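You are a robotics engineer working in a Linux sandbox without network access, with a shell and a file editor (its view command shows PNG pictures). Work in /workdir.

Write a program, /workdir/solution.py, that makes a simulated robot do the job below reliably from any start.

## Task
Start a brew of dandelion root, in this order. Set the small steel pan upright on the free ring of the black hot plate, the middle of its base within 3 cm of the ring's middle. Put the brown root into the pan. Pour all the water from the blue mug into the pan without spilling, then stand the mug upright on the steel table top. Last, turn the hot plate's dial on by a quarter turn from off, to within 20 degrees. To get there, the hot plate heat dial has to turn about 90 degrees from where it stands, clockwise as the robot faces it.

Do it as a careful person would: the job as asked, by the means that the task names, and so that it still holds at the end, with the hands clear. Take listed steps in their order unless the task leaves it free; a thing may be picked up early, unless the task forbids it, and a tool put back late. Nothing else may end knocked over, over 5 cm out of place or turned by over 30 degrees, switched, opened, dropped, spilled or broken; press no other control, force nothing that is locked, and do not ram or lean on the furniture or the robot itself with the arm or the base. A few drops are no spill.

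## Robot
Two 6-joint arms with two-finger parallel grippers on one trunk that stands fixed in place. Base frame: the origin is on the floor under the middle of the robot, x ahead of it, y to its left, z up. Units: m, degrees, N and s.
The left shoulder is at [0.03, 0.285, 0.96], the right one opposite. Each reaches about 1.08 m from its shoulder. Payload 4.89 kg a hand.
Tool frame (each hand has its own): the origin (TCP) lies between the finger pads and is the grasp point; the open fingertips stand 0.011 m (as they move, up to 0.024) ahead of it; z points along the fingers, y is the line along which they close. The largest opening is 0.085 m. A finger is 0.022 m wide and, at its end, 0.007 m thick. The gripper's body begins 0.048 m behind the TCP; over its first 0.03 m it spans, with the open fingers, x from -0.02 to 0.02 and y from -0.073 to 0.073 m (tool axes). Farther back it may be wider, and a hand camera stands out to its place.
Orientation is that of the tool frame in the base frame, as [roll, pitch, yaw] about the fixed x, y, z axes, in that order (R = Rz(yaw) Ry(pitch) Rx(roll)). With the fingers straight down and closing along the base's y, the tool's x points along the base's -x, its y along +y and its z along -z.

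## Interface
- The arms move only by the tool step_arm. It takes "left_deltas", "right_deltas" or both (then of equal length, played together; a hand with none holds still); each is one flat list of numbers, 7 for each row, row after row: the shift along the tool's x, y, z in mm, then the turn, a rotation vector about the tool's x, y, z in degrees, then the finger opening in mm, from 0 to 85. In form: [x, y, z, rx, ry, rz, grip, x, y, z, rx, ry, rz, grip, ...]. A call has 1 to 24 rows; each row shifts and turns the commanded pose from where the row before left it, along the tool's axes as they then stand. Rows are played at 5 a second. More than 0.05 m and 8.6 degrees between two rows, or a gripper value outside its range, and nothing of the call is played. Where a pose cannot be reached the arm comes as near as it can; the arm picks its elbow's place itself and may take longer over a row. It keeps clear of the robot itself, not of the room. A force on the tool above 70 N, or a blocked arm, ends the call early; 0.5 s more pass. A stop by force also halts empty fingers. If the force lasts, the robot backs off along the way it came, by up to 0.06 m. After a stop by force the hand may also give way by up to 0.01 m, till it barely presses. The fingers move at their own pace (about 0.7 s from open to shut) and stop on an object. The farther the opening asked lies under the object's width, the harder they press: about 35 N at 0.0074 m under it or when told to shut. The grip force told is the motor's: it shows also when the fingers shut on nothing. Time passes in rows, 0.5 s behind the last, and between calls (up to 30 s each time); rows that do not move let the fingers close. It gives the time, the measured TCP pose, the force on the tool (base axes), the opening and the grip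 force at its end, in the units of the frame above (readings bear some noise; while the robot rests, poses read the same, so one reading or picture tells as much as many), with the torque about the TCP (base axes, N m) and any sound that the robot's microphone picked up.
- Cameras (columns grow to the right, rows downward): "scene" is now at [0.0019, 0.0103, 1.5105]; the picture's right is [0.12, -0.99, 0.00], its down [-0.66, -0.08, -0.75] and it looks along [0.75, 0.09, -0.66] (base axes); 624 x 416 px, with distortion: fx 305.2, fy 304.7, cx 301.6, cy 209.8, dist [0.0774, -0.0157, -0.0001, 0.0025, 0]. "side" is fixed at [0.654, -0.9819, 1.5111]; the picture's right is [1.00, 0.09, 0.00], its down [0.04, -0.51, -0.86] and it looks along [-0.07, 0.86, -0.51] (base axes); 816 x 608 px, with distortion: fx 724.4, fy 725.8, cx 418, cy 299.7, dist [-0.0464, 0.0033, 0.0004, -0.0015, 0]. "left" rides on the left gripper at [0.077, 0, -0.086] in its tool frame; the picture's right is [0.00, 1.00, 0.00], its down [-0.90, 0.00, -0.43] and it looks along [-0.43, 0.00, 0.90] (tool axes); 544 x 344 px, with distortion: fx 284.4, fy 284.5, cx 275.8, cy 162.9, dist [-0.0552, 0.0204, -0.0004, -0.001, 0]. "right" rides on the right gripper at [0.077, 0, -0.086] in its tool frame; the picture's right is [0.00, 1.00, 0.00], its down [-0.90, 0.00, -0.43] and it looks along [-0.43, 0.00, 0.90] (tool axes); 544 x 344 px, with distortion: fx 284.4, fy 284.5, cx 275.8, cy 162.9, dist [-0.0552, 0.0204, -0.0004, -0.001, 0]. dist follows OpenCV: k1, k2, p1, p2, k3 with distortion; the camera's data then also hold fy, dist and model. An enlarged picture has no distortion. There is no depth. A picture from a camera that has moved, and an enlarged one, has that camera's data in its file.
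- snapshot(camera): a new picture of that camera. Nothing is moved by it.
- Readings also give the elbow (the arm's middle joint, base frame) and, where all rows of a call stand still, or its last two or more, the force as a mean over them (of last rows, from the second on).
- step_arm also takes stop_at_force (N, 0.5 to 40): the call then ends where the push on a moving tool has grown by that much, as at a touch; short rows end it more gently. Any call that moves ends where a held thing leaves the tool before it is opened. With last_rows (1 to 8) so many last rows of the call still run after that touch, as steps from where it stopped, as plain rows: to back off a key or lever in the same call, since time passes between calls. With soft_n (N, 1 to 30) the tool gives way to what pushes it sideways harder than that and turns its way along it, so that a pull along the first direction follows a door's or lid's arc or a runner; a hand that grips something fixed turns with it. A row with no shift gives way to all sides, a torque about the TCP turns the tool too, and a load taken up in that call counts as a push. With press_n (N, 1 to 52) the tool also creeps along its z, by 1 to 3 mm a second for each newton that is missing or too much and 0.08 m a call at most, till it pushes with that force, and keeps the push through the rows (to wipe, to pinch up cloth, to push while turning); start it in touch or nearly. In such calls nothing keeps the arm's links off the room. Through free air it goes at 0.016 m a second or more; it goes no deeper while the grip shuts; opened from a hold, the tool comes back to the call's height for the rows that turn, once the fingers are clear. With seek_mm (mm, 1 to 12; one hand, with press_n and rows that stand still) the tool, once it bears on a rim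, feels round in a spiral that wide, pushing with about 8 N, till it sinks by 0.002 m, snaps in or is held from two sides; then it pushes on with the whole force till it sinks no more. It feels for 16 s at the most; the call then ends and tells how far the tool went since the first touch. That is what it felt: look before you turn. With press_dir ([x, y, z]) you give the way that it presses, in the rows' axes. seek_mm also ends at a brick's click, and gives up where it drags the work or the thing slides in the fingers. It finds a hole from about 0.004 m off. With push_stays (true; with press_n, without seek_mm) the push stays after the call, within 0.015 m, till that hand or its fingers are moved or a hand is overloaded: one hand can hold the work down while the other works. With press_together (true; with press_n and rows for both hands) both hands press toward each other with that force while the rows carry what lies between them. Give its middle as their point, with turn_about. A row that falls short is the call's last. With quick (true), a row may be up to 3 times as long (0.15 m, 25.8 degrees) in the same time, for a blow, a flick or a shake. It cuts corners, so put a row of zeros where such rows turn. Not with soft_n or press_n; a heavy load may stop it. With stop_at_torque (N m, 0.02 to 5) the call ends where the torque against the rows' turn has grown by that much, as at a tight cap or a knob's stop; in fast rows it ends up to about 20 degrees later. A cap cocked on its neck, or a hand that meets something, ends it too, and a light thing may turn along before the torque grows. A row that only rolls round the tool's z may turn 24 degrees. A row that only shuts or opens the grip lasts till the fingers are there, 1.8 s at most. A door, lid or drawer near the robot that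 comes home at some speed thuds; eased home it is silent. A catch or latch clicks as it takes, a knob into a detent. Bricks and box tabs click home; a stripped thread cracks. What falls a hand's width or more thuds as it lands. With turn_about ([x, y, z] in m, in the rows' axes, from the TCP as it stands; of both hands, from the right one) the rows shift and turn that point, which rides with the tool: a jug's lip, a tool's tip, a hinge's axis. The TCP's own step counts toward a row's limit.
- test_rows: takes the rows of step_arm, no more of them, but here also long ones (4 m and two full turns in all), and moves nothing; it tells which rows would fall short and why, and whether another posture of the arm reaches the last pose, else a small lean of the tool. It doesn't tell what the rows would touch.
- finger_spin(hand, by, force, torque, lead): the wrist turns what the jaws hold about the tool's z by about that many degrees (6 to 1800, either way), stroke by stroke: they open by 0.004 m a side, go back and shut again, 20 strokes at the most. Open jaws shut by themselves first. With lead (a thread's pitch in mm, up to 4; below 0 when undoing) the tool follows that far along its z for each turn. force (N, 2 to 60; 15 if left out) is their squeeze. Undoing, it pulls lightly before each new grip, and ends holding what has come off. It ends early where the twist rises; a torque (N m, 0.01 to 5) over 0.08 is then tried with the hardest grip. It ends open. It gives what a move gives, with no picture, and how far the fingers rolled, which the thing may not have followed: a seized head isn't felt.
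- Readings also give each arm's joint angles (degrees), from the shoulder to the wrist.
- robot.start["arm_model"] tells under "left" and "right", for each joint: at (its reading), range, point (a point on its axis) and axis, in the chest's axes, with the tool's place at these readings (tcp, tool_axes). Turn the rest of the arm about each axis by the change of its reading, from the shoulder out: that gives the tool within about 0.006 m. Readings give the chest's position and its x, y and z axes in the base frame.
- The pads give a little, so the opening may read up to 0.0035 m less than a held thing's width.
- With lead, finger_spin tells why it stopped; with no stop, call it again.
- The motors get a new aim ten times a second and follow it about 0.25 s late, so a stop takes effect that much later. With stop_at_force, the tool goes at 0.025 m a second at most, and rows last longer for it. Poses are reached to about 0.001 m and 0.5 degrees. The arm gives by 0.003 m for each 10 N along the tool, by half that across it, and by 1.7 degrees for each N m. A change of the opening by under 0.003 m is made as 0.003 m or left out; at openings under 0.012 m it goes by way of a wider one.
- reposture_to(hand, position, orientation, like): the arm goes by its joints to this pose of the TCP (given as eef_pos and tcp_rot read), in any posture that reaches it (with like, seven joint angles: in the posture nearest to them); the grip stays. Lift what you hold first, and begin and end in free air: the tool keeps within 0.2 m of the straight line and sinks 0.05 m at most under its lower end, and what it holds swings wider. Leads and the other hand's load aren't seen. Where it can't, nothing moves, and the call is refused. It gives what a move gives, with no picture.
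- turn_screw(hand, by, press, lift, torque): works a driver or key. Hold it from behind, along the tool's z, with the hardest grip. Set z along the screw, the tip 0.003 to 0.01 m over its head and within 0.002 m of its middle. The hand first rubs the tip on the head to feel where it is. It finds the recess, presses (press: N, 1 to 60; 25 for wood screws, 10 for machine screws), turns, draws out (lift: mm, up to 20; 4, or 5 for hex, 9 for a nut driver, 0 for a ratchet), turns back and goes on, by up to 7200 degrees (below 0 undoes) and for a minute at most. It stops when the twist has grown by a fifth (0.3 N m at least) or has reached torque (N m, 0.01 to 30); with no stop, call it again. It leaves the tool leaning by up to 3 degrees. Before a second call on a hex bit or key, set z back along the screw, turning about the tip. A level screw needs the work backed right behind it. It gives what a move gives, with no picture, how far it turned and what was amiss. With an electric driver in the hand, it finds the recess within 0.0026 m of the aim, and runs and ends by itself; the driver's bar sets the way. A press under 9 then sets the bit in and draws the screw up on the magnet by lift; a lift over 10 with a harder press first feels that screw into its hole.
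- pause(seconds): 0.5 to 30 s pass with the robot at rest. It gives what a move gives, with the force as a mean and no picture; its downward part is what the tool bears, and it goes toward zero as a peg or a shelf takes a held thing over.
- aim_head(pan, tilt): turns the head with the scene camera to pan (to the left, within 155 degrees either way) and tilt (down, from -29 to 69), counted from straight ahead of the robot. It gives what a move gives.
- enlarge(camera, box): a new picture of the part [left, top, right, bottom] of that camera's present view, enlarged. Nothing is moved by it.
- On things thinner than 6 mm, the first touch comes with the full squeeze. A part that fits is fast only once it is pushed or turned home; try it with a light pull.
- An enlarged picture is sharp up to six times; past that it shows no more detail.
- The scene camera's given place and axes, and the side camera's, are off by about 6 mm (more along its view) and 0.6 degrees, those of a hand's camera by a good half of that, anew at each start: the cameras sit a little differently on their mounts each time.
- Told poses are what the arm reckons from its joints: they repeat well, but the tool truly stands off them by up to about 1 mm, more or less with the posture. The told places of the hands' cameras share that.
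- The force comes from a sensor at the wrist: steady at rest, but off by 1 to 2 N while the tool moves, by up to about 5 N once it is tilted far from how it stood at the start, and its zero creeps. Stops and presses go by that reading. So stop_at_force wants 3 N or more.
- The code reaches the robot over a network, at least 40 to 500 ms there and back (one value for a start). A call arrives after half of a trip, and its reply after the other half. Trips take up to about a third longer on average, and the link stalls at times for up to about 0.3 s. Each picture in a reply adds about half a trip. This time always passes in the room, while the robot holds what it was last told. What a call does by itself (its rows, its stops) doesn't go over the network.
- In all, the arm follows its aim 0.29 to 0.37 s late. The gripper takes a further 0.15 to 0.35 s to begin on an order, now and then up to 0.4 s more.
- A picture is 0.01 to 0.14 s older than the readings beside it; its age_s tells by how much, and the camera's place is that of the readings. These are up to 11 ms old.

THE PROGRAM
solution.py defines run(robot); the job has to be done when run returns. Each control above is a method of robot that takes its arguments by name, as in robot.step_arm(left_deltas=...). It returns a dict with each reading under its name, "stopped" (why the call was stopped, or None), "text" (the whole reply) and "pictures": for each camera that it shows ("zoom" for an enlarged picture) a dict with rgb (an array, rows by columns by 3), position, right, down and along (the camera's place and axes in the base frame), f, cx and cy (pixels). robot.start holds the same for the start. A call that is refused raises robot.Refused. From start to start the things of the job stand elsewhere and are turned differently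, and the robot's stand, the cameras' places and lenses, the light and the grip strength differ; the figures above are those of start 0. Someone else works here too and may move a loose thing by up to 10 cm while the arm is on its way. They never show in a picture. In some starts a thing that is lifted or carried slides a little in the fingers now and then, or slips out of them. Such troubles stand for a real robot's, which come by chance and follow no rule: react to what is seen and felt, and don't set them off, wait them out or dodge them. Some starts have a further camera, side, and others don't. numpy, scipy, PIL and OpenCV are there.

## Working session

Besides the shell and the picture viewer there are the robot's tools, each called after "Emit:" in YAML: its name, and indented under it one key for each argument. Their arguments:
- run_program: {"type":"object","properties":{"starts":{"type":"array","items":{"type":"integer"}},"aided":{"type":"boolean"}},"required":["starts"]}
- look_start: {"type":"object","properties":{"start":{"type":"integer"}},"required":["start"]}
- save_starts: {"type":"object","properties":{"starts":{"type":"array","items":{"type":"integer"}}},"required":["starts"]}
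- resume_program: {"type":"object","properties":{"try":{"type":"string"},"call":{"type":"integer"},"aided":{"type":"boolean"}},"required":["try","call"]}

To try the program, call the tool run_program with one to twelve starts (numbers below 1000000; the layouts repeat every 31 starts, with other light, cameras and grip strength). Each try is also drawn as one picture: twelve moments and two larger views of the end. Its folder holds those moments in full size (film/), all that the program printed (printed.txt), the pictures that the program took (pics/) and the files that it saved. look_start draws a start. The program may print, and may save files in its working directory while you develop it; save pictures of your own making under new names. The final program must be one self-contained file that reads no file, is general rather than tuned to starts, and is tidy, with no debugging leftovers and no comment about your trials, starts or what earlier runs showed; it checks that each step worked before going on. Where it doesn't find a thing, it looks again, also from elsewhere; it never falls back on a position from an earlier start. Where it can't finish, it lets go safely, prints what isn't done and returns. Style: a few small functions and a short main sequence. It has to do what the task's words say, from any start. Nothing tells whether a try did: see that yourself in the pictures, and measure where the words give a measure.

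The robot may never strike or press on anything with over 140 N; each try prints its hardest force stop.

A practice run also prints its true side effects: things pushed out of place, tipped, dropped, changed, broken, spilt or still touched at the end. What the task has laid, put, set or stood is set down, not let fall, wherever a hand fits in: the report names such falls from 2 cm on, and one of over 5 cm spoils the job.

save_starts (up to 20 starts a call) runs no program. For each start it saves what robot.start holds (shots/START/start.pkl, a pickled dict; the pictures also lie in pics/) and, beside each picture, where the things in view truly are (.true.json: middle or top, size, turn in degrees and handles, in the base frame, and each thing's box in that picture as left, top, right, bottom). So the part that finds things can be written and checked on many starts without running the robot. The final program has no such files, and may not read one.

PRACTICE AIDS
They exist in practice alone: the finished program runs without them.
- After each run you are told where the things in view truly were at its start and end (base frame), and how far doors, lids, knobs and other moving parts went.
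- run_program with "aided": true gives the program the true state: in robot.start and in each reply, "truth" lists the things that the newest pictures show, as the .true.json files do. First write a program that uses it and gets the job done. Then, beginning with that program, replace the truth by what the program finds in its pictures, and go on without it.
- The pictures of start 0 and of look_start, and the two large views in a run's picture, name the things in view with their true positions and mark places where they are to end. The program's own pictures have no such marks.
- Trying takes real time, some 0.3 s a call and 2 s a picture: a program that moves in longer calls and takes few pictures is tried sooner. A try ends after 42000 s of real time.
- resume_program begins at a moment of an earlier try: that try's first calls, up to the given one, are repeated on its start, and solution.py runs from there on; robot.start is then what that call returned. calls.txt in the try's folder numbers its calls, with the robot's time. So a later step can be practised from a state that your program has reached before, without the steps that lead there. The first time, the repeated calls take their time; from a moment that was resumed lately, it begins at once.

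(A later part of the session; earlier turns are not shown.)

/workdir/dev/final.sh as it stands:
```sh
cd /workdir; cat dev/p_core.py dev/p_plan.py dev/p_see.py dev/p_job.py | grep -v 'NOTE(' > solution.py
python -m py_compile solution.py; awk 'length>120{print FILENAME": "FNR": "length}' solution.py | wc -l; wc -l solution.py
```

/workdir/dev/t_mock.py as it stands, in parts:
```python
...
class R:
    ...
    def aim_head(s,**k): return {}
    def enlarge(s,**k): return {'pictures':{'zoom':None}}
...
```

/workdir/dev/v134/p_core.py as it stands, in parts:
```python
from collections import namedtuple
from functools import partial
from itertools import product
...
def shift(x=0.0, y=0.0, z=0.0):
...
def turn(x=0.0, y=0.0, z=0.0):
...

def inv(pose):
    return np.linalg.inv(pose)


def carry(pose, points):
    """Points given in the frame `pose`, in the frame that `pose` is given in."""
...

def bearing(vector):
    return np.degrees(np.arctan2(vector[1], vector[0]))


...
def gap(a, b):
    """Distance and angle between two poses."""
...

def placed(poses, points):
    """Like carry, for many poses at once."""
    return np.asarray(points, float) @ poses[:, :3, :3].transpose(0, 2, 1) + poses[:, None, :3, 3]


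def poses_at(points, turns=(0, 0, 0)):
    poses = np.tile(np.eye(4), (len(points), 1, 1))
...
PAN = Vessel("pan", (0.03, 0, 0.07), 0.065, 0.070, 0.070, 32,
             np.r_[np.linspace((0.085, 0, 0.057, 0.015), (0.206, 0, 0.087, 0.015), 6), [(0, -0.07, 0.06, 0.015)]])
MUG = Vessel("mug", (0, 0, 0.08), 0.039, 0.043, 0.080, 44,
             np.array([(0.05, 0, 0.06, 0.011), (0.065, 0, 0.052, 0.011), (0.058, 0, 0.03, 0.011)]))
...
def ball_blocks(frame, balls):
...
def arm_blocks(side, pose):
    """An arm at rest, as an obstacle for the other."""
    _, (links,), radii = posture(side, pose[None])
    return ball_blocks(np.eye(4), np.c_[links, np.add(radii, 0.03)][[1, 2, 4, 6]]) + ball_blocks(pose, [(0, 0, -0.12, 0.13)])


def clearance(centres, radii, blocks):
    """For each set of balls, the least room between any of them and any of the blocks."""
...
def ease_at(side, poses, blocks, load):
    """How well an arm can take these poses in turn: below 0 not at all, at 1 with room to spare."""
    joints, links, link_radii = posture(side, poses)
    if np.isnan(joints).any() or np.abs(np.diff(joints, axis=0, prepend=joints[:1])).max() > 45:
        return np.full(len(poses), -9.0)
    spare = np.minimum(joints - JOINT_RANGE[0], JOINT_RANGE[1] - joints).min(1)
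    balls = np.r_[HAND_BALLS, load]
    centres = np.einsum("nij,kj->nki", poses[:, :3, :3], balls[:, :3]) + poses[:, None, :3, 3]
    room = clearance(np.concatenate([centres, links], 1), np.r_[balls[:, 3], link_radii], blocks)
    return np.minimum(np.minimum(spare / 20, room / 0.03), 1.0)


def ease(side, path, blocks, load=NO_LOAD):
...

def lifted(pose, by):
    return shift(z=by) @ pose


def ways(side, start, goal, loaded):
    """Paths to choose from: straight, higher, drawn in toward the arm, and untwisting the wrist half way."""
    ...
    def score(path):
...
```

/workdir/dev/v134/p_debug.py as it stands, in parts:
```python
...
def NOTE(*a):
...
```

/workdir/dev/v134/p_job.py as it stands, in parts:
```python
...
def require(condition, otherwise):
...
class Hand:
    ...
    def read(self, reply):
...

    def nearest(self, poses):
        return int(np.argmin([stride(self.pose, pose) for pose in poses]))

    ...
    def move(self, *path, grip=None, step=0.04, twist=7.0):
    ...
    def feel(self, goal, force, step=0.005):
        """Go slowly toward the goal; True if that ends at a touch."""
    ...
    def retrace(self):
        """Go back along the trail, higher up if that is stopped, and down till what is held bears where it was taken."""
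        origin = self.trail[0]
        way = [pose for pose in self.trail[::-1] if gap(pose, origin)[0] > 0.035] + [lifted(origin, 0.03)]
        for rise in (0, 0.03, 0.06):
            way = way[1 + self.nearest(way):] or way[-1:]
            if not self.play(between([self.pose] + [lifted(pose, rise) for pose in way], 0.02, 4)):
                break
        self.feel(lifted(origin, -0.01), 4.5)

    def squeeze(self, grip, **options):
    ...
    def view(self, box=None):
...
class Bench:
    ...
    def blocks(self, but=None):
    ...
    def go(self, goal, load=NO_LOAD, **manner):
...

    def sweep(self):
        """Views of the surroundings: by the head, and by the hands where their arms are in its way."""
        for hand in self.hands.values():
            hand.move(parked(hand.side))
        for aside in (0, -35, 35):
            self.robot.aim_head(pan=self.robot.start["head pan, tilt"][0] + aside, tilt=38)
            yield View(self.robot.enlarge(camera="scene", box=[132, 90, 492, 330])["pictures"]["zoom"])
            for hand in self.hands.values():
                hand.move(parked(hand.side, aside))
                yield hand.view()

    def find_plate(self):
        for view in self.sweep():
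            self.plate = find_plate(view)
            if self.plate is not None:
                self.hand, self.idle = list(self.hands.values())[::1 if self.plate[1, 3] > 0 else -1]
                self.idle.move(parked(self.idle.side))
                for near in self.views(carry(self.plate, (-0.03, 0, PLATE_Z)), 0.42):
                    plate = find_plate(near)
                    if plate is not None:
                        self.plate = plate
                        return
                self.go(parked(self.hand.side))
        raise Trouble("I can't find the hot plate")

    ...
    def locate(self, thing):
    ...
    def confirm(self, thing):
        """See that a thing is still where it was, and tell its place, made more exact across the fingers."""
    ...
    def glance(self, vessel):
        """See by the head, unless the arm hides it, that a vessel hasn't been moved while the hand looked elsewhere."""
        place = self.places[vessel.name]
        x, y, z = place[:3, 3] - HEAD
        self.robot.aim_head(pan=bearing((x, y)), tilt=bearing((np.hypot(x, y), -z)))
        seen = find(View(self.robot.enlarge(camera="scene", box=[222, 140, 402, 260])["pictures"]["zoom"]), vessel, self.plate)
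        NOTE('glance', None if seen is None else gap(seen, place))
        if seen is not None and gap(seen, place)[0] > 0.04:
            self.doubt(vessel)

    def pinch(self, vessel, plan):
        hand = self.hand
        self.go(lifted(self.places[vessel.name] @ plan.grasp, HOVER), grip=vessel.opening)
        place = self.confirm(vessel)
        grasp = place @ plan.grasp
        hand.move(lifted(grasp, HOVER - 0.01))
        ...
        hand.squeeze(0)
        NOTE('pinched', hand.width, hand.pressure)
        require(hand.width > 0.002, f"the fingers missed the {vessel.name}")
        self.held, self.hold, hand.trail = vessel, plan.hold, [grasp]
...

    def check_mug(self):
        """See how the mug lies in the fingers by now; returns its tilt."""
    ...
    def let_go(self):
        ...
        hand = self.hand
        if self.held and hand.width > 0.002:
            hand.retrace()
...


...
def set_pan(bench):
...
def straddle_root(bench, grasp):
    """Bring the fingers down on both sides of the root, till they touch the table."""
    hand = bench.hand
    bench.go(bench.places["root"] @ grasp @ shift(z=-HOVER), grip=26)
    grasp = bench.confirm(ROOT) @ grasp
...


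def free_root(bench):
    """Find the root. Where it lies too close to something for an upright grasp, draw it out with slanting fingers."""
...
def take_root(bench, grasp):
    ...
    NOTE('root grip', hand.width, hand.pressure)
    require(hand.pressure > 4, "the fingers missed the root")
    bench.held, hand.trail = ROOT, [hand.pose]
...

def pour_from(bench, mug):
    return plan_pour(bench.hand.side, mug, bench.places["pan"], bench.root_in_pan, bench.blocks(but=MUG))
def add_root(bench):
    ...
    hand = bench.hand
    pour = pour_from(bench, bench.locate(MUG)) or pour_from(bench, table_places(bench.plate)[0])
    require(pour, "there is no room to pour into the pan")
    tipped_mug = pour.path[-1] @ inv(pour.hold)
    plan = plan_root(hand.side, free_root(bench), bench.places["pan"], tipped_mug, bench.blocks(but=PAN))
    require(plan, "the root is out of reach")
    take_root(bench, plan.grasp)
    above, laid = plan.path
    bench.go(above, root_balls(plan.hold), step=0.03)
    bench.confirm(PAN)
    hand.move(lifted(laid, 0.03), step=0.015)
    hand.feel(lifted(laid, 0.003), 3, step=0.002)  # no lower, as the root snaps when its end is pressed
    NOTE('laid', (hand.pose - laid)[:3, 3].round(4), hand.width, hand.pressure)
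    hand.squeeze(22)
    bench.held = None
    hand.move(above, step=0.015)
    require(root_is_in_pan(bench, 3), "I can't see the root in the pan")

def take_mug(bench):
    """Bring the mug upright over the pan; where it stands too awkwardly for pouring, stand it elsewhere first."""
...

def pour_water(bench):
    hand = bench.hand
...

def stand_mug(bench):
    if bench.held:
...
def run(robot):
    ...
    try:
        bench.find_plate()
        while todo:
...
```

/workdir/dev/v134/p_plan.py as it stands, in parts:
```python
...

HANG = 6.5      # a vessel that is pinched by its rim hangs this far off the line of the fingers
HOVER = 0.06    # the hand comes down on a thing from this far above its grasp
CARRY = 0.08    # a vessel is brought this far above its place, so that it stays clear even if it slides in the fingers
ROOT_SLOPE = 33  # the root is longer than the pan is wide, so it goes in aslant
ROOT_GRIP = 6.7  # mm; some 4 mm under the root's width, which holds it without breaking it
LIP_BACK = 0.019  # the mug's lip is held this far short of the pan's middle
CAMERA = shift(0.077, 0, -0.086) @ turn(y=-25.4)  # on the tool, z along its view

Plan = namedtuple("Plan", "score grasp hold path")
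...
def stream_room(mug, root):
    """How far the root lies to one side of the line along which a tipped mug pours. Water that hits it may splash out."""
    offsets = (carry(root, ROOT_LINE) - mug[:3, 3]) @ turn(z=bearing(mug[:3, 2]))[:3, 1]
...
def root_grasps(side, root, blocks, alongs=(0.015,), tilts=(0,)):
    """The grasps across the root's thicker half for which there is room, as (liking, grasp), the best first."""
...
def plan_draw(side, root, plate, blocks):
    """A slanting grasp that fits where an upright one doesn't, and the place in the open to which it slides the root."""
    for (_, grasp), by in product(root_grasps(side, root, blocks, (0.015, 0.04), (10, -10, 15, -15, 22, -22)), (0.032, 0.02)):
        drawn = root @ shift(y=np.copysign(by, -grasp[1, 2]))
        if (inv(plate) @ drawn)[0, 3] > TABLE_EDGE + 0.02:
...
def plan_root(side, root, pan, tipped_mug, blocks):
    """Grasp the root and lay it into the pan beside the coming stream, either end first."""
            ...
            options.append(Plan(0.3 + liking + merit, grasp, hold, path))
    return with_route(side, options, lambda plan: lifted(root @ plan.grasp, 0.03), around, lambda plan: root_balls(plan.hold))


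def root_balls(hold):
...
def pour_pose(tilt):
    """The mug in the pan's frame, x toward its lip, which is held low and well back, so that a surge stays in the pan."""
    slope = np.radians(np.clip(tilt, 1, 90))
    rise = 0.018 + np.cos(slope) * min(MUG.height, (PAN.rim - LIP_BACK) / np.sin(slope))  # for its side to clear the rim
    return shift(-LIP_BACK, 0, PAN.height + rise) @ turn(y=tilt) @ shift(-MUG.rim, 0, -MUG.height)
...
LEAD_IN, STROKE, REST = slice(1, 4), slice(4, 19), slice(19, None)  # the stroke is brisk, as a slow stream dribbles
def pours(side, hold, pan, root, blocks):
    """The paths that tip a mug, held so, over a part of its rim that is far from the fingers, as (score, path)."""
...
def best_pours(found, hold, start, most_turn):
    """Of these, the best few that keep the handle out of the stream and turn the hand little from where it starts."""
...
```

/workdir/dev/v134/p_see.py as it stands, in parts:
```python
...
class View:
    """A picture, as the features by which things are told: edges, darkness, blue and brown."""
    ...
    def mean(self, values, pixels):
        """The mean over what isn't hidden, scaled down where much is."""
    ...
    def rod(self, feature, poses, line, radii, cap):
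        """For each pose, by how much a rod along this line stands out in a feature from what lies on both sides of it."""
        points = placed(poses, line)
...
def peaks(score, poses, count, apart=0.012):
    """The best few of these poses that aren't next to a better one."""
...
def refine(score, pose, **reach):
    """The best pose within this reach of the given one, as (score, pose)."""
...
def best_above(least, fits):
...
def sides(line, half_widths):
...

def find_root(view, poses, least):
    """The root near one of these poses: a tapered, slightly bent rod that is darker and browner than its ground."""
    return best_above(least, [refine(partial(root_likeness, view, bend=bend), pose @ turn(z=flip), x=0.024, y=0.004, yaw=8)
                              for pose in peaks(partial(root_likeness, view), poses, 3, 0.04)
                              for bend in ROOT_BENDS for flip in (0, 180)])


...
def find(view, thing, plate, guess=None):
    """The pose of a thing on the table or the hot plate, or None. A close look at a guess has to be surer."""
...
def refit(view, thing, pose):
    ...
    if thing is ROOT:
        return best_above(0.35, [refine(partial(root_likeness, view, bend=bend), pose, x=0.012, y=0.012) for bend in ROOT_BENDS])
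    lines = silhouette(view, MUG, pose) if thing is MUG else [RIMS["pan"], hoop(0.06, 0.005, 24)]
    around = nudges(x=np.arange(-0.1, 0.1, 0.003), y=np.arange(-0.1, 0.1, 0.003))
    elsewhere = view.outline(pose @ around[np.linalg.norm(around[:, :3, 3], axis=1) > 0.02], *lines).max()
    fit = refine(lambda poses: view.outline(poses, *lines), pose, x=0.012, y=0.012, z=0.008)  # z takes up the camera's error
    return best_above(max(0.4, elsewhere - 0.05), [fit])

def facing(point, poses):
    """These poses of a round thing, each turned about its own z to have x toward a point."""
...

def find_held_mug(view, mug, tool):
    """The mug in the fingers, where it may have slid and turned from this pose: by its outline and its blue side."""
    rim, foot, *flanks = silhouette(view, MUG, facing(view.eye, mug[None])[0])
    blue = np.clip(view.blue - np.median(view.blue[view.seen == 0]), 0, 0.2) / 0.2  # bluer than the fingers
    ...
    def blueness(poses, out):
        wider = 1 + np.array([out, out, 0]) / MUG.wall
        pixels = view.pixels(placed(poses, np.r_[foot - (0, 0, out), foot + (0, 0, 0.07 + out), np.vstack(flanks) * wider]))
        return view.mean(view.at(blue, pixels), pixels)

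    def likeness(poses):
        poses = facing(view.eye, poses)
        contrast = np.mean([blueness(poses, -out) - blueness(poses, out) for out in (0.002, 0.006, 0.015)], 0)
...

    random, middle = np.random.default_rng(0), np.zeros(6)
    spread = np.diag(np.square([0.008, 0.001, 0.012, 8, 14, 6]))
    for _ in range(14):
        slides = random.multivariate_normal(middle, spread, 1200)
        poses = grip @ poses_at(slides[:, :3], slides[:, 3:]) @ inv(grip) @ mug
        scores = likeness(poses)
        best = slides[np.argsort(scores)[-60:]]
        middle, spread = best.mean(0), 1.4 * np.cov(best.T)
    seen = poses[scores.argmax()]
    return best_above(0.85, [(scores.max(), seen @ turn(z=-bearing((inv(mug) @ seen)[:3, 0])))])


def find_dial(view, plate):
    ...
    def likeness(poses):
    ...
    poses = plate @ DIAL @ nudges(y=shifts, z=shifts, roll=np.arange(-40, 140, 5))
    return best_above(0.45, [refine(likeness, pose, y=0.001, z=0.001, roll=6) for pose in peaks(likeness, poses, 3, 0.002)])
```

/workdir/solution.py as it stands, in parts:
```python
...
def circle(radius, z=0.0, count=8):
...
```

```bash
cd /workdir && python - <<'P'
import re
def edit(name,pairs):
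    s=open('dev/'+name).read()
    for a,b in pairs:
        assert s.count(a)==1,(name,a,s.count(a))
        s=s.replace(a,b)
    open('dev/'+name,'w').write(s)

edit('p_core.py',[
('from collections import namedtuple\n','''"""Start a brew of dandelion root: pan on the ring, root into the pan, water from the mug, dial a quarter turn on.

The hot plate is found first, and gives the frame of the workplace. Each thing is then found by matching a model of it
to the hand camera's pictures. Grasps and routes are chosen with a model of the arm. Every step is checked by a look or
by the fingers, and is begun again if it went wrong.
"""
from collections import namedtuple
'''),
('''    return ball_blocks(np.eye(4), np.c_[links, np.add(radii, 0.03)][[1, 2, 4, 6]]) + ball_blocks(pose, [(0, 0, -0.12, 0.13)])
''','''    arm = np.c_[links, np.add(radii, 0.03)][[1, 2, 4, 6]]
    return ball_blocks(np.eye(4), arm) + ball_blocks(pose, [(0, 0, -0.12, 0.13)])
'''),
('''def placed(poses, points):
    """Like carry, for many poses at once."""
    return np.asarray(points, float) @ poses[:, :3, :3].transpose(0, 2, 1) + poses[:, None, :3, 3]


''',''),
('''def bearing(vector):''','''def mapped_by_each(poses, points):
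    return np.asarray(points, float) @ poses[:, :3, :3].transpose(0, 2, 1) + poses[:, None, :3, 3]


def bearing(vector):'''),
('''    centres = np.einsum("nij,kj->nki", poses[:, :3, :3], balls[:, :3]) + poses[:, None, :3, 3]
    room = clearance(np.concatenate([centres, links], 1), np.r_[balls[:, 3], link_radii], blocks)
''','''    centres = np.concatenate([mapped_by_each(poses, balls[:, :3]), links], 1)
    room = clearance(centres, np.r_[balls[:, 3], link_radii], blocks)
'''),
('''def lifted(pose, by):
    return shift(z=by) @ pose


''',''),
('''def inv(pose):''','''def lifted(pose, by):
    return shift(z=by) @ pose


def inv(pose):'''),
])
edit('p_plan.py',[
('''    """How far the root lies to one side of the line along which a tipped mug pours. Water that hits it may splash out."""''',
 '''    """How far the root lies to one side of the line along which a tipped mug pours; water splashes off it."""'''),
('''    """A slanting grasp that fits where an upright one doesn't, and the place in the open to which it slides the root."""
    for (_, grasp), by in product(root_grasps(side, root, blocks, (0.015, 0.04), (10, -10, 15, -15, 22, -22)), (0.032, 0.02)):
''','''    """A slanting grasp that fits where an upright one doesn't, and the open place to which it slides the root."""
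    grasps = root_grasps(side, root, blocks, alongs=(0.015, 0.04), tilts=(10, -10, 15, -15, 22, -22))
    for (_, grasp), by in product(grasps, (0.032, 0.02)):
'''),
('''around, lambda plan: root_balls(plan.hold))''','''around,
                      lambda plan: root_balls(plan.hold))'''),
('''    """The mug in the pan's frame, x toward its lip, which is held low and well back, so that a surge stays in the pan."""''',
 '''    """The mug in the pan's frame, x toward its lip. That is held low and well back, so a surge stays in the pan."""'''),
('''(PAN.rim - LIP_BACK) / np.sin(slope))  # for its side to clear the rim''','''(PAN.rim - LIP_BACK) / np.sin(slope))  # its side clears the rim'''),
('''ROOT_GRIP = 6.7  # mm; some 4 mm under the root's width, which holds it without breaking it''','''ROOT_GRIP = 6.7  # mm; some 4 mm under the root's width, which holds it without crushing it'''),
])
edit('p_see.py',[
('''by how much a rod along this line stands out in a feature from what lies on both sides of it.''','''by how much a rod along this line stands out in a feature from what lies on both sides.'''),
('''def find_root(view, poses, least):
    """The root near one of these poses: a tapered, slightly bent rod that is darker and browner than its ground."""
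    return best_above(least, [refine(partial(root_likeness, view, bend=bend), pose @ turn(z=flip), x=0.024, y=0.004, yaw=8)
                              for pose in peaks(partial(root_likeness, view), poses, 3, 0.04)
                              for bend in ROOT_BENDS for flip in (0, 180)])
''','''def fit_root(view, poses, least, **reach):
    return best_above(least, [refine(partial(root_likeness, view, bend=bend), pose, **reach)
                              for pose in poses for bend in ROOT_BENDS])


def find_root(view, poses, least):
    """The root near one of these poses: a tapered, slightly bent rod that is darker and browner than its ground."""
    rough = [pose @ turn(z=flip) for pose in peaks(partial(root_likeness, view), poses, 3, 0.04) for flip in (0, 180)]
    return fit_root(view, rough, least, x=0.024, y=0.004, yaw=8)
'''),
('''        return best_above(0.35, [refine(partial(root_likeness, view, bend=bend), pose, x=0.012, y=0.012) for bend in ROOT_BENDS])
''','''        return fit_root(view, [pose], 0.35, x=0.012, y=0.012)
'''),
('''z=0.008)  # z takes up the camera's error''','''z=0.008)  # z: the camera's error'''),
('''def facing(point, poses):''','''def turned_toward(point, poses):'''),
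('''facing(view.eye, mug[None])''','''turned_toward(view.eye, mug[None])'''),
('''poses = facing(view.eye, poses)''','''poses = turned_toward(view.eye, poses)'''),
('''        pixels = view.pixels(placed(poses, np.r_[foot - (0, 0, out), foot + (0, 0, 0.07 + out), np.vstack(flanks) * wider]))
''','''        border = np.r_[foot - (0, 0, out), foot + (0, 0, 0.07 + out), np.vstack(flanks) * wider]
        pixels = view.pixels(placed(poses, border))
'''),
('''    random, middle = np.random.default_rng(0), np.zeros(6)
    spread = np.diag(np.square([0.008, 0.001, 0.012, 8, 14, 6]))
    for _ in range(14):
        slides = random.multivariate_normal(middle, spread, 1200)
        poses = grip @ poses_at(slides[:, :3], slides[:, 3:]) @ inv(grip) @ mug
        scores = likeness(poses)
        best = slides[np.argsort(scores)[-60:]]
        middle, spread = best.mean(0), 1.4 * np.cov(best.T)
    seen = poses[scores.argmax()]
    return best_above(0.85, [(scores.max(), seen @ turn(z=-bearing((inv(mug) @ seen)[:3, 0])))])
''','''    score, seen = best_slide(likeness, mug, grip)
    return best_above(0.85, [(score, seen @ turn(z=-bearing((inv(mug) @ seen)[:3, 0])))])
'''),
('''def find_held_mug(view, mug, tool):''','''def best_slide(score, pose, grip):
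    """The best pose to which a held thing can have slid and turned about the grip, as (score, pose)."""
    random, middle = np.random.default_rng(0), np.zeros(6)
    spread = np.diag(np.square([0.008, 0.001, 0.012, 8, 14, 6]))
    for _ in range(14):
        slides = random.multivariate_normal(middle, spread, 1200)
        poses = grip @ poses_at(slides[:, :3], slides[:, 3:]) @ inv(grip) @ pose
        scores = score(poses)
        best = slides[np.argsort(scores)[-60:]]
        middle, spread = best.mean(0), 1.4 * np.cov(best.T)
    return scores.max(), poses[scores.argmax()]


def find_held_mug(view, mug, tool):'''),
('''    return best_above(0.45, [refine(likeness, pose, y=0.001, z=0.001, roll=6) for pose in peaks(likeness, poses, 3, 0.002)])
''','''    fits = [refine(likeness, pose, y=0.001, z=0.001, roll=6) for pose in peaks(likeness, poses, 3, 0.002)]
    return best_above(0.45, fits)
'''),
])
edit('p_job.py',[
('''"""Go back along the trail, higher up if that is stopped, and down till what is held bears where it was taken."""''',
 '''"""Go back along the trail, higher up if that is stopped, and down till what is held bears."""'''),
('''    def nearest(self, poses):''','''    def holds(self):
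        return self.width > 0.002 and self.pressure > 4

    def nearest(self, poses):'''),
('''require(hand.width > 0.002, f"the fingers missed''','''require(hand.holds(), f"the fingers missed'''),
('''require(hand.pressure > 4, "the fingers missed the root")''','''require(hand.holds(), "the fingers missed the root")'''),
('''if self.held and hand.width > 0.002:''','''if self.held and hand.holds():'''),
('''    def sweep(self):''','''    def head_view(self, pan, tilt, box):
        self.robot.aim_head(pan=pan, tilt=tilt)
        return View(self.robot.enlarge(camera="scene", box=box)["pictures"]["zoom"])

    def sweep(self):'''),
('''            self.robot.aim_head(pan=self.robot.start["head pan, tilt"][0] + aside, tilt=38)
            yield View(self.robot.enlarge(camera="scene", box=[132, 90, 492, 330])["pictures"]["zoom"])
''','''            yield self.head_view(self.robot.start["head pan, tilt"][0] + aside, 38, [132, 90, 492, 330])
'''),
('''        self.robot.aim_head(pan=bearing((x, y)), tilt=bearing((np.hypot(x, y), -z)))
        seen = find(View(self.robot.enlarge(camera="scene", box=[222, 140, 402, 260])["pictures"]["zoom"]), vessel, self.plate)
''','''        view = self.head_view(bearing((x, y)), bearing((np.hypot(x, y), -z)), [222, 140, 402, 260])
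        seen = find(view, vessel, self.plate)
'''),
('''    def find_plate(self):
''','''    def locate_plate(self):
        """Find the hot plate, choose the arm on its side, and take a closer look."""
'''),
('''bench.find_plate()''','''bench.locate_plate()'''),
('''                self.hand, self.idle = list(self.hands.values())[::1 if self.plate[1, 3] > 0 else -1]
''','''                left, right = self.hands["left"], self.hands["right"]
                self.hand, self.idle = (left, right) if self.plate[1, 3] > 0 else (right, left)
'''),
('''def pour_from(bench, mug):''','''def lay_root(bench, plan):
    hand, (above, laid) = bench.hand, plan.path
    bench.go(above, root_balls(plan.hold), step=0.03)
    bench.confirm(PAN)
    hand.move(lifted(laid, 0.03), step=0.015)
    hand.feel(lifted(laid, 0.003), 3, step=0.002)  # no lower, as a root snaps when its end is pressed
    NOTE('laid', (hand.pose - laid)[:3, 3].round(4), hand.width, hand.pressure)
    hand.squeeze(22)
    bench.held = None
    hand.move(above, step=0.015)


def pour_from(bench, mug):'''),
('''    above, laid = plan.path
    bench.go(above, root_balls(plan.hold), step=0.03)
    bench.confirm(PAN)
    hand.move(lifted(laid, 0.03), step=0.015)
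    hand.feel(lifted(laid, 0.003), 3, step=0.002)  # no lower, as the root snaps when its end is pressed
    NOTE('laid', (hand.pose - laid)[:3, 3].round(4), hand.width, hand.pressure)
    hand.squeeze(22)
    bench.held = None
    hand.move(above, step=0.015)
''','''    lay_root(bench, plan)
'''),
('''    hand = bench.hand
    pour = pour_from(bench, bench.locate(MUG))''','''    pour = pour_from(bench, bench.locate(MUG))'''),
('''plan_root(hand.side, free_root(bench)''','''plan_root(bench.hand.side, free_root(bench)'''),
])
s=open('dev/p_job.py').read()
a=s.index('def pour_water(bench):'); b=s.index('def stand_mug(bench):')
s=s[:a]+'''def tip_mug(bench, path):
    """Tip the mug along this path, further if it has slid back in the fingers, and right it; returns its last tilt."""
    hand, hold, trail = bench.hand, bench.hold, list(bench.hand.trail)
    hand.move(*path[LEAD_IN], step=0.015, twist=3)
    for part, seconds in ((STROKE, 1), (REST, 2.5)):
        hand.move(*path[part])
        bench.robot.pause(seconds=seconds)
    tilt = bench.check_mug()
    further = path[-1] @ inv(hold) @ bench.hold
    if tilt < EMPTY_TILT and ease(hand.side, [hand.pose, further], bench.blocks(but=MUG)) > 0:
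        hand.move(further, step=0.008, twist=3)
        bench.robot.pause(seconds=2.5)
        tilt = bench.check_mug()
    hand.move(*[lifted(pose, 0.025) for pose in path[:0:-1]], step=0.02)
    hand.trail = trail
    return tilt


def pour_water(bench):
    set_pan(bench)
    take_mug(bench)
    bench.check_mug()
    found = pours(bench.hand.side, bench.hold, bench.places["pan"], bench.root_in_pan, bench.blocks(but=MUG))
    found = best_pours(found, bench.hold, bench.hand.pose, 200)
    require(found and found[0][0] > 0.1, "the mug has slid too far in the fingers")
    path = found[0][1]
    NOTE('pour', found[0][0], gap(bench.hand.pose, path[0])[1], 'room', stream_room(path[-1] @ inv(bench.hold), bench.places['pan'] @ bench.root_in_pan))
    bench.carry(path[0])
    require(tip_mug(bench, path) >= EMPTY_TILT, "the mug didn't tip far enough")


'''+s[b:]
open('dev/p_job.py','w').write(s)
edit('p_plan.py',[('''HANG = 6.5      # a vessel that is pinched by its rim hangs this far off the line of the fingers
HOVER = 0.06    # the hand comes down on a thing from this far above its grasp
CARRY = 0.08    # a vessel is brought this far above its place, so that it stays clear even if it slides in the fingers
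ROOT_SLOPE = 33  # the root is longer than the pan is wide, so it goes in aslant
ROOT_GRIP = 6.7  # mm; some 4 mm under the root's width, which holds it without crushing it
LIP_BACK = 0.019  # the mug's lip is held this far short of the pan's middle
''','''HANG = 6.5        # a vessel that is pinched by its rim hangs this far off the line of the fingers
HOVER = 0.06      # the hand comes down on a thing from this far above its grasp
CARRY = 0.08      # a vessel is brought this far above its place, so that it stays clear if it slides in the fingers
ROOT_SLOPE = 33   # the root is longer than the pan is wide, so it goes in aslant
ROOT_GRIP = 6.7   # mm; some 4 mm under the root's width, which holds it without crushing it
LIP_BACK = 0.019  # the mug's lip is held this far short of the pan's middle
EMPTY_TILT = 100  # tipped this far, the mug runs dry
''')])
for n in ('p_core.py','p_plan.py','p_see.py','p_job.py'):
    s=open('dev/'+n).read()
    s=re.sub(r'(?<![\w.])carry\((?!self, goal)','mapped(',s)
    s=re.sub(r'(?<![\w.])placed\(','mapped_by_each(',s)
    open('dev/'+n,'w').write(s)
P
sh dev/final.sh; awk 'length>120{print FNR": "$0}' solution.py; grep -n "carry" solution.py
```

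```text
1
1181 solution.py
608: MUG_HANDLE = mapped(shift(0.05, 0, 0.045) @ turn(x=90), circle(0.022, count=16)[[4, 3, 2, 1, 0, 15]]), np.full(6, 0.0075)
316:def plan_carry(side, vessel, pose, places, blocks):
952:    def carry(self, goal):
958:        self.carry(lifted(place @ self.hold, CARRY))
968:        plan = plan_carry(self.hand.side, vessel, self.places[vessel.name], places, self.blocks(but=vessel))
1078:    bench.carry(plan.path[0])
1108:    bench.carry(path[0])
```

```bash
cd /workdir && python - <<'P'
s=open('dev/p_see.py').read()
a='MUG_HANDLE = mapped(shift(0.05, 0, 0.045) @ turn(x=90), circle(0.022, count=16)[[4, 3, 2, 1, 0, 15]]), np.full(6, 0.0075)'
assert a in s
s=s.replace(a,'''MUG_HANDLE = (mapped(shift(0.05, 0, 0.045) @ turn(x=90), circle(0.022, count=16)[[4, 3, 2, 1, 0, 15]]),
              np.full(6, 0.0075))''')
open('dev/p_see.py','w').write(s)
P
sh dev/final.sh; cat > dev/undef.py <<'P'
import symtable,builtins,importlib.util,re
src=open('/workdir/solution.py').read()
spec=importlib.util.spec_from_file_location('s','/workdir/solution.py'); m=importlib.util.module_from_spec(spec); spec.loader.exec_module(m)
def walk(t):
    for s in t.get_symbols():
        if s.is_global() and s.is_referenced() and not hasattr(m,s.get_name()) and not hasattr(builtins,s.get_name()): print('UNDEF',t.get_name(),s.get_name())
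    for c in t.get_children(): walk(c)
walk(symtable.symtable(src,'s','exec'))
for o,c in (('bench',m.Bench),('hand',m.Hand),('view',m.View)):
    for a in set(re.findall(r'\b%s\.(\w+)'%o,src)):
        if not hasattr(c,a) and not re.search(r'self\.%s\b[^(]*='%a,src): print('ATTR',o,a)
print('ok')
P
python dev/undef.py; df -h /workdir | tail -1
```

```text
0
1182 solution.py
UNDEF top y
UNDEF top z
UNDEF top r
UNDEF top side
UNDEF top a
UNDEF top b
ok
/dev/vda        252G  3.2G   78G   4% /
```

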